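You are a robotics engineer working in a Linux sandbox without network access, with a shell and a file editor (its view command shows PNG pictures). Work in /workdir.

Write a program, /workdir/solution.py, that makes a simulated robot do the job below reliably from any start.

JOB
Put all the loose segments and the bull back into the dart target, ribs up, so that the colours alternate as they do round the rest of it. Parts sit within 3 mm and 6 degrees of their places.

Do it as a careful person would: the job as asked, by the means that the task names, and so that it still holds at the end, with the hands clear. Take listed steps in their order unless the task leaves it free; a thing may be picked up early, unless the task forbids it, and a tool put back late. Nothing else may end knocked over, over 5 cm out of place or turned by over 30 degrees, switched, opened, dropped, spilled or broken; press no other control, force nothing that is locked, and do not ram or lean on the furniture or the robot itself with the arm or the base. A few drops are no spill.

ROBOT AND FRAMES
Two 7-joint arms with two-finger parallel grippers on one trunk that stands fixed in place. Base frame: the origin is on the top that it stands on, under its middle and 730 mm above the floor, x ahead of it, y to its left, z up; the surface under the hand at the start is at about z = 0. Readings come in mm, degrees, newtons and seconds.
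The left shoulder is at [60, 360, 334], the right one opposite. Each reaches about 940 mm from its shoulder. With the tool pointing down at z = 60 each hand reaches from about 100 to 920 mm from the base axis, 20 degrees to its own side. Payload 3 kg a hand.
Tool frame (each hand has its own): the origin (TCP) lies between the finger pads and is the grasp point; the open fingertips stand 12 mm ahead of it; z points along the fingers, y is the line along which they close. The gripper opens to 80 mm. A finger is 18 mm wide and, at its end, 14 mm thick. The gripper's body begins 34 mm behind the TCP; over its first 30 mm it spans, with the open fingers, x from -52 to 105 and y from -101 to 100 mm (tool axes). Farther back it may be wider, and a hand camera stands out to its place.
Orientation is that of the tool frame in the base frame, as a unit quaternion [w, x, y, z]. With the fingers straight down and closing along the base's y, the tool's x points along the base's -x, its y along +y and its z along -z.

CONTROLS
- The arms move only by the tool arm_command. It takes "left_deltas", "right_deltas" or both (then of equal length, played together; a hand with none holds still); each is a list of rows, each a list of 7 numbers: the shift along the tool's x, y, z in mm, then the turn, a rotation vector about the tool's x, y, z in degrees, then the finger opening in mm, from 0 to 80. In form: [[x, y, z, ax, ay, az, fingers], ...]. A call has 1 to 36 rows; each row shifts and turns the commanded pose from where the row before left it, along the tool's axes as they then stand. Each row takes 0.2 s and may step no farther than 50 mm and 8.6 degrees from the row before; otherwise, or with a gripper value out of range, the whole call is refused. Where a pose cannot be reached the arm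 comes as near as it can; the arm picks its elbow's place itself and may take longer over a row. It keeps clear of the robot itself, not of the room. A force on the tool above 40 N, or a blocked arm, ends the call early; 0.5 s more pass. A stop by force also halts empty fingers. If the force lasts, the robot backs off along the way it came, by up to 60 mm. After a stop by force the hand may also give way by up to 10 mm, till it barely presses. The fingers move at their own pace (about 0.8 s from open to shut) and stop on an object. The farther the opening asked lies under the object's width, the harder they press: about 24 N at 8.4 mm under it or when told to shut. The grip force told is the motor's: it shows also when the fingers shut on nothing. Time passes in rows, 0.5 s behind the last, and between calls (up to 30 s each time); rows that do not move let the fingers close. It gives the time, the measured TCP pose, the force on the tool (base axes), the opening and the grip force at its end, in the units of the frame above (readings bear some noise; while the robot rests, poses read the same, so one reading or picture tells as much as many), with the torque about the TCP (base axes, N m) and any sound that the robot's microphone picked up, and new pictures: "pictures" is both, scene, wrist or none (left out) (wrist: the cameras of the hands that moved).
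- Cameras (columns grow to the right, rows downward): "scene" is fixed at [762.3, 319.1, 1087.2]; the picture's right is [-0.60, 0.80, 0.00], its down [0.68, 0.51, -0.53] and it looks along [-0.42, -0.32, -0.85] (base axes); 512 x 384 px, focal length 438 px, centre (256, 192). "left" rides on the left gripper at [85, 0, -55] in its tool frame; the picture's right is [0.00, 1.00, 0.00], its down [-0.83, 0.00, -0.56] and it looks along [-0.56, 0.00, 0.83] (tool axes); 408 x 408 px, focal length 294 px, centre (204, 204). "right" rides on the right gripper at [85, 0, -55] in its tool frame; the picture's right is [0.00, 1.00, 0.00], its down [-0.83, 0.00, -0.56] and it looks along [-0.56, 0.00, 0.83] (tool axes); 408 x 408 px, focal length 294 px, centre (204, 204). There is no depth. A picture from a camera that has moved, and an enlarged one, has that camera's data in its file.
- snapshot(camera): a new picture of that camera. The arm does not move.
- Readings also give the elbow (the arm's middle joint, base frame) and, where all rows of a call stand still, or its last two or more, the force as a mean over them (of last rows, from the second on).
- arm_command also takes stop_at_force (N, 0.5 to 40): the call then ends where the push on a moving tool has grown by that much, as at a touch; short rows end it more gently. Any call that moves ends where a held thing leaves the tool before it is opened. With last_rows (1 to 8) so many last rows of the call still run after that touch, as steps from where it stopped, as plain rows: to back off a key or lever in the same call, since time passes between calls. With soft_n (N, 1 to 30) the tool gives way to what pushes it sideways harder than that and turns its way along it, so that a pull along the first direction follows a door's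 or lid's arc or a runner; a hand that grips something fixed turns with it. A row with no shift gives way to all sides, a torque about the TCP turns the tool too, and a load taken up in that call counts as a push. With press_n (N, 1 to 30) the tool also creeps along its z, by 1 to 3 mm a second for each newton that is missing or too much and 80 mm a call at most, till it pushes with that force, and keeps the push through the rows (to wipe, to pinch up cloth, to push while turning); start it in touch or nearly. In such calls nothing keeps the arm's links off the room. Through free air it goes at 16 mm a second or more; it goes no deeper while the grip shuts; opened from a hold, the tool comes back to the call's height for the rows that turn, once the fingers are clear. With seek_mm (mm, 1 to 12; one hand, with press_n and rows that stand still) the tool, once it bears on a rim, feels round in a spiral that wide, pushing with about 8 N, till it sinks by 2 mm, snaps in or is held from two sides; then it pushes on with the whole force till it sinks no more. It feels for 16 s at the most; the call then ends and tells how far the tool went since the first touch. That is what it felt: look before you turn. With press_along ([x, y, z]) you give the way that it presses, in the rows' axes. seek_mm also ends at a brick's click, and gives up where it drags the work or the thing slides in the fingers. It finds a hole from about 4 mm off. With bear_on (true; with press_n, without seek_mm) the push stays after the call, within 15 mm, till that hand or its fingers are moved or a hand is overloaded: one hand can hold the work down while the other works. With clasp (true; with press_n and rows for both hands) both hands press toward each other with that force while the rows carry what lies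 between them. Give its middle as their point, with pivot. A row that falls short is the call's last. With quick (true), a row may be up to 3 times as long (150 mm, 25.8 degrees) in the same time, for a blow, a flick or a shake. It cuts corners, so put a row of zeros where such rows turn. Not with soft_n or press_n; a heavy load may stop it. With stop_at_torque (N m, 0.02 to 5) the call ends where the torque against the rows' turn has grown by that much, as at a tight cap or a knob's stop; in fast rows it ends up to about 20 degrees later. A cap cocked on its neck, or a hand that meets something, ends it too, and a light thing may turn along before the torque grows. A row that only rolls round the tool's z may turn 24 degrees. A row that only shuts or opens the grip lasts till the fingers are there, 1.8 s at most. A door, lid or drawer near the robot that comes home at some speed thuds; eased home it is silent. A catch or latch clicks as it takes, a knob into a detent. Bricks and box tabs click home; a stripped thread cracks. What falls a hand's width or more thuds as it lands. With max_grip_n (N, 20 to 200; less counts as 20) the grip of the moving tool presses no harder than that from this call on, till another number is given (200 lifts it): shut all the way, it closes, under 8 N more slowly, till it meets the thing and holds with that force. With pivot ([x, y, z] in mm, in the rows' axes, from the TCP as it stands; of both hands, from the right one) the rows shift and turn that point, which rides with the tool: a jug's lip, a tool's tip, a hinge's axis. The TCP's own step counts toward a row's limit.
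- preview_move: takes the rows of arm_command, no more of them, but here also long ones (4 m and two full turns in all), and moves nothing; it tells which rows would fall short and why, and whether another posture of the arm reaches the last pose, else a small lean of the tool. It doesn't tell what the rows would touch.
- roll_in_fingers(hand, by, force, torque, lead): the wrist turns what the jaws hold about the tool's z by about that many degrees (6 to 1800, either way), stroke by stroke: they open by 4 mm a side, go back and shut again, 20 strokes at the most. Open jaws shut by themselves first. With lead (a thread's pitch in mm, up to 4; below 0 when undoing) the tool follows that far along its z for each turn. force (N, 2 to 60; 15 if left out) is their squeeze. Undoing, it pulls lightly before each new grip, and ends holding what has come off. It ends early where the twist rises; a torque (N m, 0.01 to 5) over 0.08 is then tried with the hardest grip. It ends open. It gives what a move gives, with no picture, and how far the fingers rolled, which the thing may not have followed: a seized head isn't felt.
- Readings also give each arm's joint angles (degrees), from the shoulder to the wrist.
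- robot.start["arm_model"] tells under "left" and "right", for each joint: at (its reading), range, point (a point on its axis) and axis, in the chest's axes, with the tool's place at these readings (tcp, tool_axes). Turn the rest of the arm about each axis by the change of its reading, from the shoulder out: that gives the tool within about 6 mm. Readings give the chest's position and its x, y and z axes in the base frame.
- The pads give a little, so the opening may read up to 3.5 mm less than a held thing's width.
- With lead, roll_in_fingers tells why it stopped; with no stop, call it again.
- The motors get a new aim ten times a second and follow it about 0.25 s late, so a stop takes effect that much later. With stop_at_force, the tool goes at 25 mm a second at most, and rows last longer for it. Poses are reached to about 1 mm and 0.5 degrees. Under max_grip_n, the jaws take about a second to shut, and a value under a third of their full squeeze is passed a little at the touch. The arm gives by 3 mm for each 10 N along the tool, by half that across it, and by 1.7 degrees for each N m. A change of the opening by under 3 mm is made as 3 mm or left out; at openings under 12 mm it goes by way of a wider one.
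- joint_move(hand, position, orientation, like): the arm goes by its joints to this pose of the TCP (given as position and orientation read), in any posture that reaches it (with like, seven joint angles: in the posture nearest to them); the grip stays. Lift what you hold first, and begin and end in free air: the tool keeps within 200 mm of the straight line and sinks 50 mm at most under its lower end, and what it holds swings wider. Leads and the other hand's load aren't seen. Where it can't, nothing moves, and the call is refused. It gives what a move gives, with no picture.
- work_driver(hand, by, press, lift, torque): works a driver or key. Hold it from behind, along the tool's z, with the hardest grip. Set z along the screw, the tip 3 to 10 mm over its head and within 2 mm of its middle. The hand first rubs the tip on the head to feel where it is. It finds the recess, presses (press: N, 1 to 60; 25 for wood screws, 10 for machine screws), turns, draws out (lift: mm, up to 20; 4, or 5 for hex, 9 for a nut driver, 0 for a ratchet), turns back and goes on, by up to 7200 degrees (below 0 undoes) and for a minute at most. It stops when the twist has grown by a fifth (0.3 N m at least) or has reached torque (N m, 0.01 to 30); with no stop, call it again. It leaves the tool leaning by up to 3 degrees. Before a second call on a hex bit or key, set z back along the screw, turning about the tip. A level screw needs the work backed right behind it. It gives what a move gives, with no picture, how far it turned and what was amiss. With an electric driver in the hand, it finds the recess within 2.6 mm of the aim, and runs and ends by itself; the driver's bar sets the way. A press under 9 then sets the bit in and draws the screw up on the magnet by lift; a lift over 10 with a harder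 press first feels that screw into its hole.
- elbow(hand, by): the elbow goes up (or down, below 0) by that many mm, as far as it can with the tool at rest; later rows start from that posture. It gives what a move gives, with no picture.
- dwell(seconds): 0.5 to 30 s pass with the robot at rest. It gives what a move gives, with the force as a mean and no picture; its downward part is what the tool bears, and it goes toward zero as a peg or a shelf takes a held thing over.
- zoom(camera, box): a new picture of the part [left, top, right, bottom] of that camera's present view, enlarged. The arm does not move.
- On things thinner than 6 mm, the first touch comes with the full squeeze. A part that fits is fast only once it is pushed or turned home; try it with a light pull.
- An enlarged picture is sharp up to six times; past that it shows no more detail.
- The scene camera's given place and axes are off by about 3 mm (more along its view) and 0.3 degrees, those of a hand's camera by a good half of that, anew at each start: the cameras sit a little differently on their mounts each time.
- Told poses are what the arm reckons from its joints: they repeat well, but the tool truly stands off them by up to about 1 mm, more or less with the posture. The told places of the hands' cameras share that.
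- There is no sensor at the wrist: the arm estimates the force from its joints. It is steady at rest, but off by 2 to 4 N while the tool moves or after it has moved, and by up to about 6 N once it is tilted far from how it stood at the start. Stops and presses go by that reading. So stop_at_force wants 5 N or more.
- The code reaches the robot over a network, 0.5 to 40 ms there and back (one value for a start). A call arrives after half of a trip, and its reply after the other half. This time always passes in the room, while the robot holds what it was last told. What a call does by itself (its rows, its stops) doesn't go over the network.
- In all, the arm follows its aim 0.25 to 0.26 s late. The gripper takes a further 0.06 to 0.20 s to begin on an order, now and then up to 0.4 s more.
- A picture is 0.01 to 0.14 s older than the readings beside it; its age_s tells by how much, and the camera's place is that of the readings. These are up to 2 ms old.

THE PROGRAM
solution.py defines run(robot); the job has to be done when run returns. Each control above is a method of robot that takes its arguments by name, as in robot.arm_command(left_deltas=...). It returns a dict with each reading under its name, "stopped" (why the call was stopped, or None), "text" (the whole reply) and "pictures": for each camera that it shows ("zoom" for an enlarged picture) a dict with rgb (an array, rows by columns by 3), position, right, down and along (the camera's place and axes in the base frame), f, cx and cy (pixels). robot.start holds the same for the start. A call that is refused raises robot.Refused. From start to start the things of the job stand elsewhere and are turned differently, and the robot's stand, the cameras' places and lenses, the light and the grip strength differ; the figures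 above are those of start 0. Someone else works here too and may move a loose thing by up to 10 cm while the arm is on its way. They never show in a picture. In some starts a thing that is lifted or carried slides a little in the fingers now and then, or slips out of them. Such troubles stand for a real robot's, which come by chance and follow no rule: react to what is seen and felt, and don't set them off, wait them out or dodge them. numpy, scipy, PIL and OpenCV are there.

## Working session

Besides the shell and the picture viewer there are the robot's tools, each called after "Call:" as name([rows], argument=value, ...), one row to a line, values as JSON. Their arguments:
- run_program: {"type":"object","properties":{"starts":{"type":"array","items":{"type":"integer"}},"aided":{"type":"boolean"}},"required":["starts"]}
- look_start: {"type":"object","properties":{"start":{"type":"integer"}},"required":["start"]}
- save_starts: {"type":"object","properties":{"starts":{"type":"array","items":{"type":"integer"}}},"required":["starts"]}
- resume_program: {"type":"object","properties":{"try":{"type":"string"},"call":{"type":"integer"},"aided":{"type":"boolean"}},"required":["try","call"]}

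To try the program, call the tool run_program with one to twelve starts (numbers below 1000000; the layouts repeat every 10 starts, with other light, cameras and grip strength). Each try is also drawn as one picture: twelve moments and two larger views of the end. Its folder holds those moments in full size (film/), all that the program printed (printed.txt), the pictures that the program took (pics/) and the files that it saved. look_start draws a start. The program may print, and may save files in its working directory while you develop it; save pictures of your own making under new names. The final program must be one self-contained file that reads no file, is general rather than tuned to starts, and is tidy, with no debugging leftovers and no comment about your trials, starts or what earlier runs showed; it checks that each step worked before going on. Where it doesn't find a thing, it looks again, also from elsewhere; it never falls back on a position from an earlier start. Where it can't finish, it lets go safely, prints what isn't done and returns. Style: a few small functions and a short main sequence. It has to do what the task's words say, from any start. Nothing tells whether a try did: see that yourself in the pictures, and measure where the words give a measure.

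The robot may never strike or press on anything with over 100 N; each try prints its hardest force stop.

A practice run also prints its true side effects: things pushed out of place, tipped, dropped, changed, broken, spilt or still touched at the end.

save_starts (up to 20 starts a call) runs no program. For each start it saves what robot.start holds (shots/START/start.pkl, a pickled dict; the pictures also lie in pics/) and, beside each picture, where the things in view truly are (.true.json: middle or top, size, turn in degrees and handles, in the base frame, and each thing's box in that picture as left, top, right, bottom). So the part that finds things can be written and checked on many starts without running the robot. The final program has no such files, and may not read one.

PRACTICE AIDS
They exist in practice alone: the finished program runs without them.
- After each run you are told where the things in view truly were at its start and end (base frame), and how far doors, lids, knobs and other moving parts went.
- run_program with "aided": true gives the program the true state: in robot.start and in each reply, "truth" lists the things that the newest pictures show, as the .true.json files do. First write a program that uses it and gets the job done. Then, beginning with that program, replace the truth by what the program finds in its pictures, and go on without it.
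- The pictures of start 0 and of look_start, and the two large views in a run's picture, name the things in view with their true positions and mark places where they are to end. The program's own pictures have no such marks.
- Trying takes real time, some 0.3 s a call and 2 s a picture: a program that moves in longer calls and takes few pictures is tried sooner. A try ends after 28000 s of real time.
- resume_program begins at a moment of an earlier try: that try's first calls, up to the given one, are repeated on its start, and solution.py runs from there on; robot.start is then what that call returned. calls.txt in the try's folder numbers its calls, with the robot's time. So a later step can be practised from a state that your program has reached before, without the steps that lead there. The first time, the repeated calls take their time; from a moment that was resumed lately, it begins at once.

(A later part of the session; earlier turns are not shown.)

```bash
cd /workdir; cat src/d_shapes.py src/f_plan.py
```

```text
# ---------------------------------------------------------------- the board and its parts

SECTOR = 18
RIM, WALL_TOP, CELL_FLOOR, BODY, RIB_TOP = 224, 22, 8, 16, 26
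ROUND_WALLS = ((9.5, 1.05), (23.1, 1.6), (106, 1), (124, 1), (179, 1), (197, 1))     # radius, half the thickness


def arc(radius, first, last, count):
    angles = np.radians(np.linspace(first, last, count))
    return radius * np.c_[np.cos(angles), np.sin(angles)]


def box(x, y):
    return np.array([(x, -y), (x, y), (-x, y), (-x, -y)], float) / 2


def at_height(outline, z):
    return np.c_[outline, np.full(len(outline), z)]


def subdivided(outline, step=2.0):
    return np.vstack([np.linspace(a, b, int(norm(b - a) / step) + 1, endpoint=False)
                      for a, b in zip(outline, np.roll(outline, -1, 0))])


def skin(outline, low, high):
    """Points 2 mm apart on a prism, each followed by its outward normal."""
    ahead, grid = np.roll(outline, -1, 0), np.mgrid[-59:60:2, -29:30:2].reshape(2, -1).T
    outward = np.cross(at_height(unit(ahead - outline), 0), [0, 0, 1])
    cap = grid[[cv2.pointPolygonTest(np.float32(outline), point, False) > 0 for point in grid.tolist()]]
    return np.vstack([np.c_[at_height((outline + ahead) / 2, z), outward] for z in range(low + 1, high, 2)]
                     + [np.c_[at_height(cap, z), at_height(0 * cap, side)] for z, side in ((low, -1), (high, 1))])


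def creases(outline, low, high):
    """Short pieces of a prism's edges: each one's middle, its run, and the normals of the two faces that meet there."""
    runs = at_height(np.roll(outline, -1, 0) - outline, 0)
    sides, up = np.cross(unit(runs), [0, 0, 1]), np.tile([0, 0, 1.0], (len(outline), 1))
    before = np.roll(sides, 1, 0)
    return np.vstack([np.c_[at_height(outline, z) + runs / 2, runs, sides, way * up] for z, way in ((0, -1), (high, 1)) if z >= low]
                     + [np.c_[at_height(outline, z), 2 * up, sides, before][angle(sides, before) > 35]
                        for z in range(low + 1, high, 2)])


class Shape:
    """A kind of part, made of upright prisms. Its origin lies under the middle of the rib, and x points outward."""

    def __init__(self, name, prisms, seat=0.0, grips=(), bore=0):
        self.name, self.seat, self.round = name, seat, not seat
        self.grips = grips or range(0, 360, 45)    # the tool's yaws at which the fingers fit between the ribs
        self.prisms = [(subdivided(outline), low, high) for outline, low, high in prisms]
        self.corners = [np.vstack([at_height(outline, low), at_height(outline, high)]) for outline, low, high in prisms]
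        self.handle, self.height = prisms[-1][0], prisms[-1][2]
        points, self.creases = (np.random.default_rng(0).permutation(np.vstack([pieces(*prism) for prism in self.prisms]))
                                for pieces in (skin, creases))
        joint = (points[:, 2] == BODY) & (abs(points[:, :2]) < self.handle.max(0)).all(1)
        self.skin, self.normals = np.hsplit(points[~joint & (norm(points[:, :2], axis=1) > bore)], 2)
        self.middle = (self.skin.min(0) + self.skin.max(0)) / 2

    def span(self, yaw):
        """How wide the rib is in this direction."""
        return np.ptp(self.handle @ arc(1, yaw, yaw, 1)[0])

    def edges(self, view, pose):
        """Points on the edges that the camera sees, the directions of these, and which points lie on the outline."""
        eye, found = moved(inv(pose), view.eye[None])[0], []
        for index, (outline, low, high) in enumerate(self.prisms):
            along = at_height(unit(np.roll(outline, -1, 0) - outline), 0)
            middles = (outline + np.roll(outline, -1, 0)) / 2
            facing = np.cross(eye - at_height(middles, 0), along)[:, 2] > 0
            sets = [(at_height(middles, z)[facing | seen], along[facing | seen], (facing != seen)[facing | seen])
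                    for z, seen in ((low, eye[2] < low), (high, eye[2] > high))[index:]]
            limb = facing != np.roll(facing, 1)
            upright = limb | facing & ((along * np.roll(along, 1, 0)).sum(1) < 0.8)
            sets += [(at_height(outline[upright], z), np.tile([0, 0, 1.0], (upright.sum(), 1)), limb[upright])
                     for z in np.arange(low + 2, high - 1, 2)]
            points, directions, outer = (np.concatenate(column) for column in zip(*sets))
            covered = np.zeros(len(points), bool)
            if len(self.prisms) > 1:
                covered = view.within(moved(pose, points), moved(pose, self.corners[1 - index]))
            hidden = covered & ((eye[2] > BODY) == (index == 0))
            found.append((points[~hidden], directions[~hidden], (outer & ~covered)[~hidden]))
        return [np.concatenate(column) for column in zip(*found)]


def segment(name, inner, outer, seat, rib, grips):
    outside, inside = (SECTOR / 2 - np.degrees(np.arcsin(1.55 / radius)) for radius in (outer, inner))
    body = np.vstack([arc(outer, -outside, outside, 7), arc(inner, inside, -inside, 5)]) - [seat, 0]
    return Shape(name, [(body, 0, BODY), (box(*rib), BODY, RIB_TOP)], seat, grips)


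def cylinder(name, radius, height, bore=0):
    return Shape(name, [(arc(radius, 0, 345, 24), 0, height)], bore=bore)


NARROW = segment("narrow segment", 25.3, 104.5, 76.5, (24, 8), (90, 270))
SHORT = segment("short ring segment", 107.5, 122.5, 115, (8, 20), (90, 270))
WIDE = segment("wide segment", 125.5, 177.5, 151.5, (24, 8), (0, 90, 180, 270))
LONG = segment("long ring segment", 180.5, 195.5, 188, (8, 20), (0, 90, 180, 270))
RING, PLUG, BLOCK = cylinder("bull ring", 20.9, 26, 11), cylinder("bull plug", 7.8, 36), cylinder("block", 17, 22)
SHAPES = {"yellow": (NARROW, WIDE), "black": (NARROW, WIDE), "green": (SHORT, LONG, RING), "red": (SHORT, LONG, PLUG)}


def wall_edges():
    """Points on both edges of the walls' tops, and directions that have the wall on their left."""
    points, directions = [], []
    for side in (1, -1):
        for radius, half in ROUND_WALLS:
            outward = at_height(arc(1, -5.5, 5.5, 1 + int(radius / 28)), 0)
            points.append(outward * (radius + side * half))
            directions.append(side * np.cross([0, 0, 1], outward))
        radii = np.r_[34:102:7, 112, 118, 130:176:7, 185, 191]
        points.append(moved(turn(z=SECTOR / 2), np.c_[radii, np.full(len(radii), -side), 0 * radii]))
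        directions.append(np.tile(side * turn(z=SECTOR / 2)[:3, 0], (len(radii), 1)))
    turns = turn(z=np.arange(0, 360, SECTOR))
    return (moved(turns, np.vstack(points)).reshape(-1, 3) + [0, 0, WALL_TOP],
            moved(turns, np.vstack(directions)).reshape(-1, 3))


def pad_edges():
    """The like for the dark pads of the wide open fingers, in the tool's frame."""
    ends = np.array([[(-8.8, 41, -5.5), (-8.8, 47.8, -5.5)], [(-7.8, 48.8, -5.5), (7.8, 48.8, -5.5)],
                     [(8.8, 49.7, -4.5), (8.8, 49.7, 8.3)], [(8.8, 48.7, 9.3), (8.8, 41, 9.3)]])
    points = np.linspace(ends[:, 0], ends[:, 1], 8).reshape(-1, 3)
    directions = np.tile(unit(ends[:, 1] - ends[:, 0]), (8, 1))
    return np.vstack([points * [1, -1, 1], points]), np.vstack([directions * [1, -1, 1], -directions]), np.ones(64, bool)


def wall_tops():
    """The corners of short pieces of the walls' tops."""
    pieces = [np.vstack([arc(radius - half, first, first + 6, 2), arc(radius + half, first, first + 6, 2)])
              for radius, half in ROUND_WALLS for first in (-9, -3, 3)]
    pieces = [at_height(piece, WALL_TOP) for piece in pieces] + [moved(turn(z=SECTOR / 2), at_height(box(174, 2) + [110, 0], WALL_TOP))]
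    return moved(turn(z=np.arange(0, 360, SECTOR)), np.vstack(pieces)).reshape(-1, 4, 3)


WALLS, WALL_TOPS, PADS = wall_edges(), wall_tops(), pad_edges()
DISC = np.vstack([at_height(arc(RIM, 0, 355, 72), z) for z in (0, WALL_TOP)])


@dataclass(eq=False)
class Thing:
    """A part or a block where it was last seen, or a cell and the part that belongs in it."""
    shape: Shape
    colour: str
    pose: np.ndarray
    score: float = 0.0                             # how clearly it was seen
    put_off: int = 0
    tries: int = 0
    failed: list = field(default_factory=list)     # the tool's axes in the grasps that didn't work

    def __str__(self):
        return f"{self.colour} {self.shape.name} at {self.pose[0, 3]:.0f}, {self.pose[1, 3]:.0f}"

    @property
    def middle(self):
        return moved(self.pose, self.shape.middle[None])[0]

    @property
    def stands(self):
        """Whether it's upright on the table."""
        return self.pose[2, 2] > 0.999 and self.pose[2, 3] < 1

    def like(self, other):
        return self.shape is other.shape and self.colour == other.colour


class Relief:
    """How high the board and the things stand over each square mm of the table, with a margin round them."""

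    def __init__(self, board, things, margin):
        heights, self.margin = np.zeros((ROOM[1] - ROOM[0])[::-1], np.uint8), margin
        floor = at_height(arc(ROUND_WALLS[-1][0], 0, 355, 72), CELL_FLOOR)
        for face in [DISC[72:], floor, *WALL_TOPS]:
            cv2.fillConvexPoly(heights, np.int32(16 * (moved(board, face)[:, :2] - ROOM[0])), face[0, 2], shift=4)
        points = np.vstack([moved(thing.pose, thing.shape.skin) for thing in things])
        np.maximum.at(heights, self.index(points), points[:, 2].clip(0).round().astype(np.uint8))
        heights = cv2.morphologyEx(heights, cv2.MORPH_CLOSE, np.ones((3, 3)))
        self.heights = cv2.dilate(heights, cv2.getStructuringElement(cv2.MORPH_ELLIPSE, (2 * margin + 1,) * 2))

    @staticmethod
    def index(points):
        return tuple(np.clip(points[..., k] - ROOM[0, k] + 0.5, 0, ROOM[1, k] - ROOM[0, k] - 1).astype(int) for k in (1, 0))

    def room(self, poses, points):
        """At each pose the height of each point over what stands there."""
        points = moved(poses, points)
        return points[..., 2] - self.heights[self.index(points)]

    def admits(self, tools, opening):
        return (self.room(tools, UNDERSIDE) > self.margin - 1).all(-1) & (self.room(tools, finger_points(opening)) > 0.5).all(-1)


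# ---------------------------------------------------------------- planning

LIFT = 48                                          # a part is carried this far over where it stands
UP = shift(z=LIFT)
LEANS = (0, 13, 26, -13, -21)
FAIR = 10                                          # a move that costs more is a tight or a shaky one


@dataclass
class Grasp:
    """A way to hold a part. Its poses are the tool's, in the frame of the part or of the place that it goes to."""
    take: np.ndarray                               # before the fingers shut
    hold: np.ndarray                               # once they have centred the part
    put: np.ndarray
    width: float
    opening: float
    cost: float


@dataclass
class Move:
    """A part's way to a cell, or to a spot on the table from which it can be taken to one."""
    cost: float
    arm: Arm
    part: Thing
    grasp: Grasp
    goal: Thing
    postures: tuple                                # over the part and over the goal


def top_grasps(shape):
    """The grasps by the top that fit between the ribs on the board, with the fingertips just clear of the body."""
    grasps = []
    for yaw in shape.grips:
        for lean in LEANS:
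            corner, width = 9 * np.sign(lean), shape.span(yaw + 90)
            tool = (turn(z=yaw) @ shift(corner * (abs(lean) / 45 - 1), 0, shape.height - 9) @ pointing_down(0, lean)
                    @ shift(corner, 0, -12))
            grasps.append(Grasp(tool, tool, tool, width, width + 12, abs(lean) / 13))
    return grasps


def pinch(shape, tools):
    """Where on the tool's y the two pads meet a part, the lesser of their areas on it, and how askew they are."""
    x, y, z = np.moveaxis(moved(np.float32(inv(tools)), np.float32(shape.skin[:700])), 2, 0)
    between, facing = (abs(x) < 9) & (z < 11), np.float32(tools[:, :3, 1] @ shape.normals[:700].T)
    ends = [np.where(between, side * y, -99).max(1) for side in (1, -1)]
    areas = [(between & (z > -6) & (side * y > end[:, None] - 3) & (side * facing > 0.9)).mean(1)
             for side, end in zip((1, -1), ends)]
    axis = abs(tools[:, :3, 1])
    square = np.maximum(axis[:, 2], norm(axis[:, :2], axis=1)) if shape.round else axis.max(1)
    return -ends[1], ends[0], 4 * len(shape.skin) * np.minimum(*areas), np.degrees(np.arccos(square.clip(0, 1)))


def righting(shape, holds):
    """For each hold, how the tool stands in the frame of a spot to leave the part as upright as it can, and the cost."""
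    tools = pointing_down(0, np.arange(-42, 65, 4))
    ups = tools[:, 2, :3] @ np.swapaxes(holds[:, :3, :3], 1, 2)
    rest = (ups @ holds[:, :3, 3:])[..., 0] - (ups @ shape.skin[:100].T).min(-1)
    least = np.maximum(3 - moved(tools, UNDERSIDE)[..., 2].min(-1), 1 - moved(tools, FINGERS)[..., 2].min(-1))
    height = np.maximum(rest, least)
    tilt = np.degrees(np.arccos(np.clip(abs(ups[..., 2]) if shape.round else ups[..., 2], -1, 1)))
    cost = tilt / 4 + (height - rest) / 2 + angle(tools[:, 2, :3], np.array([0, 0, -1])) / 26
    best = np.arange(len(holds)), cost.argmin(1)
    parts = tools[best[1]] @ inv(holds)
    return inv(standing(*parts[:, :2, 3].T, -height[best], heading(parts))) @ tools[best[1]], cost[best]


def rate(part, relief, robot, tools):
    """The fields of the grasps with these poses of the tool, and by how much each is short of room."""
    takes = inv(part.pose) @ tools
    low, high, area, askew = pinch(part.shape, takes)
    aside, opening = (low + high) / 2, 2 * np.maximum(high, -low).clip(0) + 3 * relief.margin
    holds = takes @ shift(y=aside.clip(-40, 40))
    balls = np.concatenate([hand_balls(lift @ tools, opening) for lift in (shift(), UP)], 1)
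    room, (puts, cost) = gap(balls, robot), righting(part.shape, holds)
    cost += (120 / (area + 1) + askew / 3 + norm((part.pose @ holds)[:, :2, 3] - part.middle[:2], axis=1) / 12
             + abs(aside) / 5 + abs(tools[:, 2, 0]) * 2 + abs(tools[:, 2, 1]) * 8)
    lacks = [-room - RESERVE, (20 - area) / 4, opening - 80, relief.margin - 1 - relief.room(tools, UNDERSIDE).min(1),
             0.5 - relief.room(tools, finger_points(opening)).min(1)]
    return (takes, holds, puts, high - low, opening, cost), crowding(room), np.clip(lacks, 0, None).sum(0)


def any_grasps(part, relief, feet):
    """For each turn and lean of the tool a good grasp of a part, however it lies, found by jiggling the tool."""
    robot = np.vstack([feet + [0, 0, 0, FROM_ARMS], POLE + [0, 0, 0, FROM_POLE]])
    robot = robot[np.argsort(norm(robot[:, :3] - part.middle, axis=1) - robot[:, 3])[:14]]
    seeds = np.array([(heading(part.pose) + yaw, lean, 0, *part.middle + [0, 0, 12])
                      for yaw in range(0, 360, 30) for lean in range(-38, 60, 12)])
    settings, leeway = seeds, np.array([15, 8, 25, 40, 40, 40])

    def rated(settings):
        yaw, lean, roll, *place = settings.T
        return rate(part, relief, robot, shift(*place) @ pointing_down(yaw, lean) @ turn(x=roll))

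    for spread in np.geomspace(8, 0.5, 60 // relief.margin):
        steps = RANDOM.normal(0, spread, (20, *seeds.shape)) * (RANDOM.random((20, *seeds.shape)) < 0.5)
        trials = np.clip(np.vstack([[settings], settings + steps]), seeds - leeway, seeds + leeway).reshape(-1, 6)
        fields, crowded, lack = rated(trials)
        best = (fields[-1].clip(0, 60) + crowded.clip(0, 11) + 6 * lack + 3 * (lack > 0)).reshape(-1, len(seeds)).argmin(0)
        settings = trials[best * len(seeds) + np.arange(len(seeds))]
    fields, _, lack = rated(settings)
    return [Grasp(*row) for row, short in zip(zip(*fields), lack) if not short]


def reach(arm, things, grasps, tool, relief=None):
    """For each thing and grasp the strain of the arm to "take" or to "put" there, and its posture over the thing."""
    tools = np.array([thing.pose for thing in things])[:, None] @ [getattr(grasp, tool) for grasp in grasps]
    opening = np.tile([grasp.opening for grasp in grasps], (len(things), 1))
    free = norm(tools[..., :2, 3] - arm.shoulder[:2], axis=-1) < 900
    if relief:
        free &= relief.admits(tools, opening)
    strain, q = np.full(free.shape, np.inf), np.zeros((*free.shape, 7))
    if free.any():
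        strain[free], q[free] = arm.postures(tools[free], opening[free], LIFT)
    return strain, q


def cheapest(moves):
    return min((move for move in moves if move and np.isfinite(move.cost)), key=lambda move: move.cost, default=None)


def arm_move(arm, part, grasps, goals, reliefs, onward=0):
    """An arm's easiest move of a part to one of the goals. `onward` says how hard it is to go on from each."""
    strain, above = reach(arm, [part], grasps, "take", reliefs[0])
    strain = strain[0] + [grasp.cost + FAIR * sum(norm(axes - (part.pose @ grasp.take)[:3, :3]) < 0.4 for axes in part.failed)
                          for grasp in grasps]
    usable = [index for index in np.argsort(strain)[:8 if reliefs[1] else None] if np.isfinite(strain[index])]
    if not usable:
        return None
    more, q = reach(arm, goals, [grasps[index] for index in usable], "put", reliefs[1])
    total = strain[usable] + (more.T + onward).T + 6 * FAIR * (arm.behind(q) != arm.behind(above[0, usable]))
    goal, best = np.unravel_index(total.argmin(), total.shape)
    return Move(total[goal, best], arm, part, grasps[usable[best]], goals[goal], (above[0, usable[best]], q[goal, best]))


def direct_move(arms, part, cells, relief):
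    return cheapest(arm_move(arm, part, top_grasps(part.shape), cells, (relief, None)) for arm in arms)


def relay_move(arms, part, cells, reliefs, spots):
    """A move, with any grasp, to a spot from which one of the arms can take the part to a cell."""
    shape, tops = part.shape, top_grasps(part.shape)
    spots = [Thing(shape, part.colour, pose) for spot in spots for pose in standing(*spot, 0, np.arange(0, 360, 30))
             if reliefs[1].room(pose, shape.skin * [1.2, 1.2, 1]).min() >= 0]
    onward = np.full(len(spots), np.inf)
    for arm in arms:
        last = reach(arm, cells, tops, "put")[0].min(0) + [grasp.cost for grasp in tops]
        best = [index for index in np.argsort(last)[:4] if np.isfinite(last[index])]
        if best and spots:
            first = reach(arm, spots, [tops[index] for index in best], "take", reliefs[1])[0]
            onward = np.minimum(onward, (first + last[best]).min(1))
    onward += [(apart(spot.pose, part.pose) + apart(spot.pose, cells[0].pose)) / 300 for spot in spots]
    good = np.flatnonzero(np.isfinite(onward))
    grasps = any_grasps(part, reliefs[0], np.vstack([arm.foot for arm in arms]))
    return cheapest(arm_move(arm, part, grasps, [spots[index] for index in good], reliefs, onward[good])
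                    for arm in arms if grasps and len(good))
```

```bash
cd /workdir; cat src/e_vision.py; cat dev/debug.py
```

```text
# ---------------------------------------------------------------- seeing

STEPS = np.array([shift(*step) for step in 0.1 * np.eye(3)] + [turn(*step) for step in 0.1 * np.eye(3)])


def sample(image, pixels):
    return cv2.remap(image, pixels.astype(np.float32), None, cv2.INTER_CUBIC)


def slopes(image):
    smooth = cv2.GaussianBlur(np.sqrt(image + 4), (0, 0), 0.6)
    return [np.gradient(smooth, axis=axis) for axis in (1, 0)]


class View:
    """A picture with its camera. `free` marks the pixels that the robot doesn't cover."""

    def __init__(self, picture):
        camera = shift(*picture["position"])
        camera[:3, :3] = Rotation.from_matrix([picture["right"], picture["down"], picture["along"]]).as_matrix().T
        self.place(camera)
        self.f, self.centre = picture["f"], np.array([picture["cx"], picture["cy"]]) - 0.5
        rgb = picture["rgb"].astype(np.float32)
        grey = (rgb.max(2) < 1.6 * rgb.min(2)) & (rgb.sum(2) >= np.median(rgb.sum(2)))
        white = np.median(rgb[grey], 0) + 1 if grey.any() else np.ones(3, np.float32)
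        self.rgb = rgb * (white.mean() / white)
        self.free = np.ones(rgb.shape[:2], np.uint8)
        self.slopes, self.pale_slopes = slopes(self.rgb), slopes(self.rgb.min(2))
        self.tints = self.find_tints()

    def place(self, camera):
        self.camera, self.eye, self.axes = camera, camera[:3, 3], camera[:3, :3].T

    def find_tints(self):
        """How much each pixel looks like each colour: about 1 on such a part, 0 on the table."""
        smooth = cv2.GaussianBlur(self.rgb, (0, 0), 0.7)
        red, green, blue = np.moveaxis(smooth / (smooth.sum(2, keepdims=True) + 50), 2, 0)
        tints = {"red": (red - green - 1.5 * abs(green - blue)) / 0.18,
                 "green": (np.minimum(green - red, 3 * (green - blue) + 0.06) - 0.02) / 0.08,
                 "yellow": (green - blue - abs(red - green) - 0.04) / 0.07,
                 "wood": np.minimum(np.minimum(red - green, green - blue), 0.26 - abs(green - blue)) / 0.08}
        coloured = cv2.dilate(np.max([tints[colour] for colour in ("red", "green", "yellow")], 0), np.ones((3, 3)))
        light = smooth.mean(2) + 8
        size = int(np.clip(90 * self.f / self.eye[2], 31, 201))
        dark = np.log(cv2.morphologyEx(light, cv2.MORPH_CLOSE, np.ones((size, size))) / light)
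        black = np.clip((dark - 0.35) / 0.6, 0, 1.6) * np.clip(2.5 - 2 * coloured, 0, 1)
        return {colour: np.clip(tint, 0, 1) for colour, tint in tints.items()} | {"black": black}

    def depth(self, points):
        return (points - self.eye) @ self.axes[2]

    def project(self, points):
        local = (points - self.eye) @ self.axes.T
        return self.centre + self.f * local[..., :2] / np.maximum(local[..., 2:], 1)

    def ground(self, pixel, z):
        """The point at height z that a pixel shows."""
        ray = np.r_[(pixel - self.centre) / self.f, 1] @ self.axes
        return self.eye + ray * (z - self.eye[2]) / min(ray[2], -1e-3)

    def paint(self, image, points, value, corner=(0, 0), grow=0):
        """Fills the part of an image that the hull of these points covers."""
        hull = cv2.convexHull(np.clip(16 * (self.project(points) - corner), -1e5, 1e5).astype(np.int32))
        cv2.fillConvexPoly(image, hull, value, shift=4)
        if grow:
            cv2.polylines(image, [hull], True, value, 2 * grow, shift=4)
        return image

    def lookup(self, image, points):
        """What an image holds where the points show; 0 outside it."""
        pixels = np.clip(self.project(points) + 1.5, 0, np.add(image.shape[::-1], 1)).astype(int)
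        return np.pad(image, 1)[pixels[..., 1], pixels[..., 0]]

    def within(self, points, hull):
        return self.lookup(self.paint(np.zeros_like(self.free), hull, 1, grow=1), points) > 0

    def hide_fingers(self, tool, width):
        for side in (-1, 1):
            for rings in (((9.5, 9, 0.5, 15), (-6, 9, 0.5, 15)), ((-5, 9, 8, 16), (-45, 12, 12, 32))):
                corners = [(x, side * (width / 2 + y), z) for z, half, *ys in rings for x in (-half, half) for y in ys]
                self.paint(self.free, moved(tool, np.array(corners)), 0, grow=2)

    def hide_balls(self, balls):
        for ball, depth in zip(balls, self.depth(balls[:, :3])):
            if depth > ball[3] + 30:
                rim = arc(ball[3], 0, 330, 12) @ np.linalg.svd((ball[:3] - self.eye)[None])[2][1:]
                self.paint(self.free, ball[:3] + rim, 0)


def fit(view, edges, pose, spread, reach, signed=False):
    """Moves a model till its edges lie on those in the picture. Gives its pose and the share of its outline found.

    spread says how far the pose may be off along and about each of its axes, and reach how far to look, in mm.
    Signed edges have something pale on their left.
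    """
    first, prior, score = pose, np.diag(1 / np.square(spread)), 0.0
    scale = view.f / max(view.depth(pose[:3, 3]), 100)
    for span in np.geomspace(max(reach * scale, 2), 1.5, 7):
        points, directions, outer = edges(view, pose)
        pixels = view.project(moved(pose, points))
        along = view.project(moved(pose, points + directions)) - pixels
        seen = (view.lookup(view.free, moved(pose, points)) > 0) & (norm(along, axis=1) > 0.2 * scale)
        if (seen & outer).sum() < 10:
            return pose, 0.0
        points, outer, pixels, across = points[seen], outer[seen], pixels[seen], unit(along[seen]) @ [[0, -1], [1, 0]]
        offsets = np.linspace(-span, span, 31)
        lines = pixels[:, None] + offsets[:, None] * across[:, None]
        du, dv = (np.atleast_3d(sample(image, lines)) for image in (view.pale_slopes if signed else view.slopes))
        change = du * across[:, :1, None] + dv * across[:, 1:, None]
        strength = np.clip(change[..., 0], 0, None) if signed else norm(change, axis=2)
        best = (strength * np.exp(-0.3 * (offsets / span) ** 2)).argmax(1)
        peak = strength[np.arange(len(best)), best]
        weight = np.clip(peak / 0.5, 0, 1) ** 2 * (best > 0) * (best < 30) * np.where(outer, 1, 0.4)
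        rates = ((view.project(moved(pose @ STEPS, points)) - pixels) * across).sum(2).T / 0.1
        drift, step = inv(first) @ pose, np.zeros(6)
        for _ in range(6):
            close = 1 / (1 + ((offsets[best] - rates @ step) / max(span / 3, 0.6)) ** 2)
            weighted = rates.T * weight * close
            step = np.linalg.solve(weighted @ rates + prior,
                                   weighted @ offsets[best] - prior @ np.r_[drift[:3, 3], turn_of(drift)])
        pose, score = pose @ shift(*step[:3]) @ turn(*step[3:]), (weight * close)[outer].mean()
    return pose, score


def rough_board(view):
    """The pose of the board, with x along a yellow sector, from the ten-fold pattern of its colours."""
    step = 3.0
    x, y = np.meshgrid(np.arange(-100, 900, step), np.arange(-900, 900, step), indexing="ij")
    pixels = view.project(np.stack([x, y, np.full_like(x, WALL_TOP)], -1))
    u, v = np.meshgrid(*[np.arange(-66, 67) * step] * 2, indexing="ij")
    radius, wave = np.hypot(u, v), np.exp(10j * np.arctan2(v, u))
    single = (abs(radius - 70) < 34) | (abs(radius - WIDE.seat) < 26)
    ring = (abs(radius - SHORT.seat) < 8) | (abs(radius - LONG.seat) < 8)
    match = (fftconvolve(sample(view.tints["yellow"], pixels), wave * single, "same")
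             + fftconvolve(sample(view.tints["green"] - view.tints["red"], pixels), wave * ring, "same"))
    best = np.unravel_index(abs(match).argmax(), match.shape)
    return standing(x[best], y[best], 0, np.angle(match[best], deg=True) / 10), abs(match[best])


def fit_board(view, pose, reach):
    """Fits the walls' edges, but for those on the camera's side, which the parts in front of them cover."""
    rays = moved(inv(pose), view.eye[None]) - WALLS[0]
    bare = np.cross(rays, WALLS[1])[:, 2] < 0.3 * rays[:, 2]
    edges = WALLS[0][bare], WALLS[1][bare], bare[bare]
    return fit(view, lambda *_: edges, pose, (5, 5, 3, 0.5, 0.5, 2), reach, signed=True)


def best_match(view, colour, shape, poses, reach):
    """Of these poses the one whose silhouette matches the colour best, shifted by up to `reach`, and how well."""
    middles = moved(poses, shape.middle[None])[:, 0]
    scale = view.f / view.depth(middles[0])
    shrink, slack = min(1, 1 / scale), int(reach * scale) + 1
    half = int((norm(shape.corners[0] - shape.middle, axis=1).max() + 9) * scale)
    corner = np.round(view.project(middles[0])) - half
    window = np.stack(np.meshgrid(*[np.arange(-slack, 2 * half + slack)] * 2), -1) + corner

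    def outlines(image):
        image = cv2.resize(image.astype(np.float32), None, fx=shrink, fy=shrink, interpolation=cv2.INTER_AREA)
        return cv2.GaussianBlur(image, (0, 0), 1) - 0.9 * cv2.GaussianBlur(image, (0, 0), 4)

    free = sample(view.free, window)
    patch, best = outlines(sample(view.tints[colour], window) * free), (-1.0, poses[0])
    for pose, middle in zip(poses, middles):
        silhouette = np.zeros((2 * half, 2 * half), np.uint8)
        for corners in shape.corners:
            view.paint(silhouette, moved(pose, corners), 1, corner)
        silhouette *= free[slack:-slack, slack:-slack]
        _, score, _, at = cv2.minMaxLoc(cv2.matchTemplate(patch, outlines(silhouette), cv2.TM_CCORR_NORMED))
        if score > best[0] and silhouette.any():
            found = view.ground(view.project(middle) + np.array(at) / shrink - slack, middle[2])
            best = score, shift(*found - middle) @ pose
    return best


def contrast(view, colour, shape, pose):
    """How much more a part's silhouette shows of its colour than the band round it."""
    zones, scale = np.zeros_like(view.free), view.f / view.depth(pose[:3, 3])
    for zone, grow in ((1, int(4 * scale) + 2), (2, 0)):
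        for corners in shape.corners:
            view.paint(zones, moved(pose, corners), zone, grow=grow)
    band, inside = (view.tints[colour][zones * view.free == zone] for zone in (1, 2))
    return (inside.mean() - band.mean()) / max(inside.mean(), 1) if len(band) and len(inside) else 0.0


def grounded(view, shape, pose):
    """The pose on the table in which a part shows at the same place in the picture."""
    middle = view.ground(view.project(moved(pose, shape.middle[None])[0]), shape.middle[2])
    return standing(*middle, heading(pose)) @ shift(*-shape.middle)


def identify(view, colour, pixel):
    """The part on the table that explains the blob at this pixel best."""
    guesses, parts = [], []
    for shape in SHAPES[colour]:
        x, y, _ = view.ground(pixel, shape.middle[2])
        for yaws in [[0]] if shape.round else np.arange(0, 360, 10).reshape(6, -1):
            poses = np.array([standing(x, y, 0, yaw) @ shift(*-shape.middle[:2]) for yaw in yaws])
            guesses.append((*best_match(view, colour, shape, poses, 12), shape))
    best = max(guess[0] for guess in guesses)
    for match, pose, shape in guesses:
        if match > max(0.9 * best, 0.5):
            pose, found = fit(view, shape.edges, pose, (2, 2, 1, 0.3, 0.3, 5), 2)
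            match = best_match(view, colour, shape, pose[None], 1)[0]
            score = match ** 2 * np.sqrt(found) * contrast(view, colour, shape, pose)
            parts.append(Thing(shape, colour, grounded(view, shape, pose), score))
    return max(parts, key=lambda part: part.score, default=None)


def refit(view, part):
    """Corrects the pose of a standing part by its edges, which glare doesn't hide, and tells whether it's there."""
    shape, middle = part.shape, shift(*part.shape.middle)
    guesses = part.pose @ middle @ turn(z=[0] if shape.round else [0, 90, 180, 270]) @ inv(middle)
    pose, found = max((fit(view, shape.edges, guess, (3, 3, 1, 0.3, 0.3, 8), reach) for guess in guesses for reach in (3, 7)),
                      key=lambda result: result[1])
    if found > 0.5:
        part.pose = grounded(view, shape, pose)
    return found > 0.5


def blobs(view, image, z, cut=None):
    """The middles of the patches in an image that are about as large as a part and don't reach into `cut`."""
    patches = cv2.morphologyEx((image > 0.5) * view.free, cv2.MORPH_OPEN, np.ones((3, 3)))
    count, labels, stats, middles = cv2.connectedComponentsWithStats(patches)
    for label in set(range(1, count)) - set([] if cut is None else labels[cut]):
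        depth = view.depth(view.ground(middles[label], z))
        if depth < 800 and 100 < stats[label, cv2.CC_STAT_AREA] * (depth / view.f) ** 2 < 6000:
            yield middles[label]


def things_on_table(view, board):
    """The loose parts that a view shows standing whole, and the blocks round the board."""
    cut = cv2.erode(view.free, np.ones((3, 3)), borderValue=0) == 0
    view = copy(view)
    view.free = view.paint(view.free.copy(), moved(board, DISC), 0, grow=2)
    blocks = [Thing(BLOCK, "wood", shift(*view.ground(pixel, 18)[:2]), 1) for pixel in blobs(view, view.tints["wood"], 18, cut)]
    parts = [identify(view, colour, pixel) for colour in SHAPES for pixel in blobs(view, view.tints[colour], 13, cut)]
    return ([block for block in blocks if apart(block.pose, board) < RIM + 25]
            + [part for part in parts if part and part.score > 0.25 and apart(part.pose, board) > RIM + 3])


def sectors(board):
    """The cells of each sector from the inside out, and last those of the bull."""
    floor = board @ shift(z=CELL_FLOOR)
    return [[Thing(shape, colour, floor @ turn(z=number * SECTOR) @ shift(shape.seat))
             for shape, colour in zip((NARROW, SHORT, WIDE, LONG), 2 * (("yellow", "green"), ("black", "red"))[number % 2])]
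            for number in range(360 // SECTOR)] + [[Thing(RING, "green", floor), Thing(PLUG, "red", floor)]]


def looks_empty(view, cell):
    points = cell.shape.corners[0] * [0.8, 0.8, 0] + [0, 0, BODY]
    return view.lookup(view.tints[cell.colour], moved(cell.pose, points)).mean() < 0.3


def evidence(view, colour, board, things):
    """For each pixel, whether a part of that colour lies over what is known: 1 yes, -1 no, 0 can't be told."""
    known = copy(view)
    seen, found = fit_board(view, board, 5)
    if found > 0.3:
        known.place(board @ inv(seen) @ view.camera)
    names = ["pale", *SHAPES, "wood"]
    expected = known.paint(np.zeros_like(view.free), moved(board, DISC), names.index("black"), grow=1)
    for wall in moved(board, WALL_TOPS):
        known.paint(expected, wall, 0)
    prisms = [(moved(thing.pose, corners), thing) for thing in things for corners in thing.shape.corners]
    for corners, thing in sorted(prisms, key=lambda prism: (prism[0][:, 2].max().round(), -known.depth(prism[0][0]))):
        loose = apart(thing.pose, board) > RIM
        corners[:, 2] = np.maximum(corners[:, 2], 0 if loose else WALL_TOP)
        if known.depth(corners).min() > 30:
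            known.paint(expected, corners, names.index(thing.colour), grow=(5 if loose else 1) * (thing.colour == colour))
    tint = view.tints[colour]
    if colour == "black":                          # under glare a black part shows by hiding the colours behind it
        coloured = np.max([view.tints[name] for name in SHAPES if name != colour], 0)
        tint = np.where((expected > 0) & (expected <= len(SHAPES)), 1 - np.minimum(2 * coloured, 1), np.minimum(tint, 1))
    return (2 * tint - 1) * (expected != names.index(colour)) * view.free


def grain(view):
    """The direction of the edge at each pixel, as the cosine and sine of twice its angle; less where it's faint."""
    du, dv = view.slopes
    uu, vv, uv = ((a * b).sum(2) for a, b in ((du, du), (dv, dv), (du, dv)))
    return np.dstack([vv - uu, -2 * uv]) * (view.free / (uu + vv + 0.05))[..., None]


def support(view, maps, shape, poses, count):
    """For each pose the evidence in the part's silhouette, in square mm, and the length of its edges that shows."""
    lens = np.c_[view.f * np.eye(3, 2), [*view.centre, 1]]
    cameras = np.float32(lens @ (inv(view.camera) @ poses)[:, :3])

    def pixels(points):
        u, v, depth = np.swapaxes(cameras @ np.float32(np.c_[points, np.ones(len(points))]).T, 0, 1)
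        return np.array([u / depth, v / depth])

    toward = unit(moved(inv(poses), view.eye[None])[:, 0] - shape.middle)
    skin, (middles, runs, one, other) = shape.skin[:count], np.hsplit(shape.creases[:count], 4)
    tint = np.minimum(cv2.remap(maps[0], *pixels(skin), cv2.INTER_NEAREST), shape.round | (skin[:, 2] <= BODY))
    fill = 4 * len(shape.skin) * (tint * np.maximum(toward @ shape.normals[:count].T, 0)).mean(1)
    du, dv = pixels(middles + runs) - (at := pixels(middles))
    cosine, sine = np.moveaxis(cv2.remap(maps[1], *at, cv2.INTER_LINEAR), 2, 0)
    seen = np.maximum(toward @ one.T, toward @ other.T) > 0
    seen &= shape.round | (middles[:, 2] <= BODY) | (toward[:, 2:] > -0.15)
    along = (cosine * (du * du - dv * dv) + sine * 2 * du * dv) / (np.hypot(du, dv) + 1e-3)
    return fill, len(shape.creases) * (seen * along).mean(1) * view.depth(poses[0, :3, 3]) / view.f


def in_hand(view, image, shape, tool, held):
    """The pose of a held part in the tool's frame. It may have slid between the pads, most likely downward."""
    down, aside, tilt = np.mgrid[-3:10, -5:6, -8:9].reshape(3, -1)
    poses = shift(z=-down) @ tool @ shift(aside, 0, 6) @ turn(y=3 * tilt) @ shift(z=-6) @ held
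    maps = [cv2.GaussianBlur(np.float32(each), (0, 0), 1.4) for each in (image, grain(view))]
    fill, edges = support(view, maps, shape, poses, 400)
    best = np.argmax((fill + 25 * edges) * (1 - 0.02 * abs(down) - 0.05 * np.hypot(aside, tilt)))
    pose, found = fit(view, shape.edges, poses[best], (0.7, 0.7, 0.7, 0.7, 0.7, 1.4), 1.4)
    if found < 0.25:
        raise Trouble("the part isn't seen in the fingers")
    nearer = 0.01 * (view.eye - pose[:3, 3])       # its bevelled edges make a part look smaller, so farther off
    return inv(tool) @ shift(*nearer) @ pose


def locate(views, images, relief, shape, point):
    """The pose near a point in which a part explains the views best, however it lies, and the share of evidence for it.

    Many guesses are jiggled and turned over, less and less, and the worse ones drop out.
    """
    grains = [grain(view) for view in views]
    pivot = shift(*-shape.corners[0].mean(0) * [0, 0, 1] - shape.middle * [1, 1, 0])

    def blurred(sigma):
        return [(view, [cv2.GaussianBlur(np.float32(image), (0, 0), sigma * view.f / view.depth(point))
                        for image in (tint, edges * (1 + sigma / 2))]) for view, tint, edges in zip(views, images, grains)]

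    def merit(poses, spread):
        count = 80 if spread > 2 else 200
        fill, edges = np.mean([support(*seen, shape, poses, count) for seen in blurred(0.2 + spread / 3)], 0)
        room = relief.room(poses, (shape.skin - 1.5 * shape.normals)[:count])
        sunk, afloat = len(shape.skin) * np.clip(-room, 0, 4).mean(1), np.clip(room.min(1) - 3.5, 0, None)
        return fill + 10 * edges - sunk - 10 * afloat

    grid = np.mgrid[-60:61:3, -60:61:3, 8:50:3].reshape(3, -1).T + [*point[:2], 0]
    votes = sum(view.lookup(maps[0], grid) for view, maps in blurred(6))
    poses = shift(*RANDOM.choice(grid[np.argsort(-votes)[:150]], 4000).T)
    poses[:, :3, :3] = Rotation.random(len(poses), RANDOM).as_matrix()
    for spread in np.geomspace(7, 0.3, 18):
        steps = RANDOM.normal(0, spread, (6, int(2 * (4000 / len(poses)) ** 0.7) + 1, len(poses)))
        steps[3:] *= 2.5
        steps[:, :2], steps[3, 1] = 0, 180
        trials = (shift(*steps[:3]) @ poses @ turn(*steps[3:])).reshape(-1, 4, 4)
        merits = merit(trials @ pivot, spread)
        best = merits.reshape(-1, len(poses)).argmax(0) * len(poses) + np.arange(len(poses))
        poses = trials[best[np.argsort(-merits[best])[:max(int(0.7 * len(poses)), 20)]]]
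    agreed, telling = (np.mean([support(view, (kind(tint), edges), shape, poses[:1] @ pivot, 9999)[0]
                                for view, (tint, edges) in blurred(0.3)]) for kind in (np.copy, abs))
    return poses[0] @ pivot, agreed / (telling + 30)




# ======== dev only
import pickle, time, builtins
np.set_printoptions(precision=1, suppress=True, linewidth=200)
LOG, _calls, _state, _file = [], [0], {"t": 0, "carries": 0}, open("dev.txt", "w")
def say(*a, **k): builtins.print(*a, file=_file, flush=True, **k)
def print(*a): say("\n!!", *a); builtins.print(*a)
def _wrap(cls, name, after=None, before=None):
    f = getattr(cls, name)
    def g(self, *a, **k):
        if before: before(self, *a)
        r = f(self, *a, **k)
        if after: after(self, r, *a)
        return r
    setattr(cls, name, g)
def _6(p): return np.r_[p[:3, 3], turn_of(p)]
def _ln(t): return round(np.degrees(np.arcsin(np.clip(t[2, 0], -1, 1))))
_note = Arm.note
def note(self, reply):
    _note(self, reply); self.reply = reply; _calls[0] += reply is not self.robot.start; _state["t"] = reply["time"]
    s = reply.get("stopped")
    if time.time() - _T0 > CAP: raise SystemExit("dev wall cap")
    if s and not any(w in s for w in ("it sank and bears", "changed by as much")): say("\n    STOP", round(reply["time"]), "call", _calls[0], s[:170], self.pose[:3, 3], self.width)
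    for line in reply.get("text", "").split("\n"):
        if "sound" in line.lower() or "thud" in line: say("\n    SOUND", line[:120])
Arm.note = note
_call, _cf = Arm.call, open("calls_dev.txt", "w")
def call(self, control, goal, **k):
    try: return _call(self, control, goal, **k)
    finally:
        r = self.reply; builtins.print(_calls[0], round(r["time"], 1), self.name[0], control, {a: b for a, b in k.items() if a in ("stop_at_force", "seek_mm")}, "goal", _6(goal), "miss", (self.pose - goal)[:3, 3], round(norm(turn_of(inv(goal) @ self.pose)), 1), "q", self.q, "F", r[self.name + "_force"], "w", self.width, (r["stopped"] or "")[:70], file=_cf, flush=True)
Arm.call = call
_vi = View.__init__
def vi(self, picture):
    _calls[0] += 1; _vi(self, picture); self.n = len(LOG); LOG.append(dict(picture=picture, fits=[]))
View.__init__ = vi
def _things(j): return {k: [(t.shape.name, t.colour, t.pose.copy()) for t in getattr(j, k)] for k in ("things", "fixed", "filled", "cells")}
_wrap(Arm, "view", lambda a, v: LOG[v.n].update(arm=a.name, tool=a.pose, width=a.width, q=a.q, camera=v.camera))
_wrap(Job, "find_board", lambda j, r: (say("board", _6(j.board), len(j.cells)), LOG[0].update(board=j.board)))
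_wrap(Job, "survey", lambda j, r, *a: (LOG[0].update(survey=_things(j), n=len(LOG)), say("survey", len(LOG), "views", len([t for t in j.things if t.shape is not BLOCK]), "parts", len([t for t in j.things if t.shape is BLOCK]), "blocks", [f"{t} {t.score:.2f}" for t in j.things if t.score < .35])))
def _move(j, m):
    t, u = m.part.pose @ m.grasp.take, m.goal.pose @ m.grasp.put
    say(f"\n[v{len(LOG)} t{_state['t']:.0f} c{_calls[0]}] {m.part} {m.arm.name[0]} y{(heading(t) - heading(m.part.pose)) % 360:.0f} l{_ln(t)}>{_ln(u)} w{m.grasp.width:.0f}/{m.grasp.opening:.0f} c{m.cost:.1f} ->", m.goal.pose[:2, 3], "RELAY" * int(m.goal.pose[2, 3] < 3), end='')
_wrap(Job, "approach", before=_move)
_wrap(Job, "search", before=lambda j, p: say("\n  search", p, "c", _calls[0], "v", len(LOG), end=''))
def _inspected(j, r, p, point): LOG[-1].update(inspect=dict(_state.pop("locate", {}), colour=p.colour, shape=p.shape.name, point=point, known=_state["known"])); say("\n   inspect", point, r, "v", len(LOG), p.middle if r else "", "x,z", p.pose[:3, 0] * 10, p.pose[:3, 2] * 10, end='')
_wrap(Job, "inspect", _inspected, lambda j, p, point: _state.update(known=_things(j)))
_locate, _refit, _fit = locate, refit, fit
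def locate(views, *a):
    r = _locate(views, *a); _state["locate"] = dict(views=[v.n for v in views], pose=r[0], score=r[1]); say(f"\n   locate {len(views)} views {r[1]:.2f}", end=''); return r
def refit(view, part):
    was, _state["found"] = part.pose, []; r = _refit(view, part); LOG[view.n]["refit"] = (part.shape.name, part.colour, was, part.pose)
    say(" refit", _6(inv(was) @ part.pose)[[0, 1, 5]], " ".join(f"{f:.2f}"[1:] for f in np.reshape(_state["found"], (-1, 2)).max(1)), end=''); return r
def fit(view, edges, pose, spread, reach, signed=False):
    r = _fit(view, edges, pose, spread, reach, signed)
    if spread[-1] == 8 and spread[0] == 3: _state["found"].append(r[1])
    elif signed and spread[0] == 5 and reach == 6:
        LOG[view.n]["fits"].append((getattr(edges, "__self__", None) and edges.__self__.name, pose, r[0], r[1]))
        say(" |", "B" if signed else "P", _6(inv(pose) @ r[0])[:3 if signed else 6], round(r[1], 2), end='')
    return r
_in_hand = in_hand
def in_hand(view, image, shape, tool, held):
    r = _in_hand(view, image, shape, tool, held); LOG[view.n]["held"] = (shape.name, held, r); d = _6(inv(held) @ r)
    say(" | P" + " SLID" * int(norm(d[:3]) > 3 or norm(d[3:5]) > 4), d, end=''); return r
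def _touched(a, r, goal): _state["goal"] = goal; say(f" T{(a.pose - goal)[2, 3]:.1f}", end='')
_wrap(Arm, "touch", _touched)
_wrap(Job, "pick", lambda j, r, m: say(f" w{m.arm.width:.1f}", end=''))
_wrap(Arm, "seek", lambda a, r: say(" SEEK", (a.pose - _state["goal"])[:3, 3], end=''))
def _drop(arm, q, pose=None):
    if len(arm.load) and sys._getframe(2).f_code.co_name == "insert":
        _state["carries"] += 1
        if _state["carries"] in DROPS:
            rng = np.random.default_rng(_state["carries"] + int(abs(arm.pose[0, 3]) * 10))
            share = rng.uniform(*DROPS[_state["carries"]])
            stops = [arm.q] + arm.route(arm.q, q); k = share * (len(stops) - 1); i = min(int(k), len(stops) - 2)
            mid = stops[i] + (k - i) * (stops[i + 1] - stops[i]); load, arm.load = arm.load, arm.load[:0]
            _travel(arm, mid)
            goal = shift(*rng.normal(0, 12, 2), 0) @ arm.aim @ turn(z=rng.normal(0, 5))
            say("\n  INJECTED DROP at", arm.pose[:3, 3], "c", _calls[0]); arm.slide(goal, arm.width + 16); arm.grip(0); arm.load = load
            raise Trouble("the part slipped out")
import sys
_travel = Arm.travel
_wrap(Arm, "travel", before=_drop)
_run = run
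def run(robot):
    t = time.time(); snap = robot.snapshot
    def snapshot(**k):
        r = snap(**k); TRUTH[len(LOG)] = r.get("truth"); return r
    robot.snapshot = snapshot
    try: _run(robot)
    finally: LOG[0]["truth"] = TRUTH; pickle.dump(LOG, open("log.pkl", "wb")); say("\nwall", round(time.time() - t), "cpu", round(time.process_time()), "robot", round(_state["t"]))
TRUTH, DROPS, _T0, CAP = {}, {}, time.time(), 1500
```

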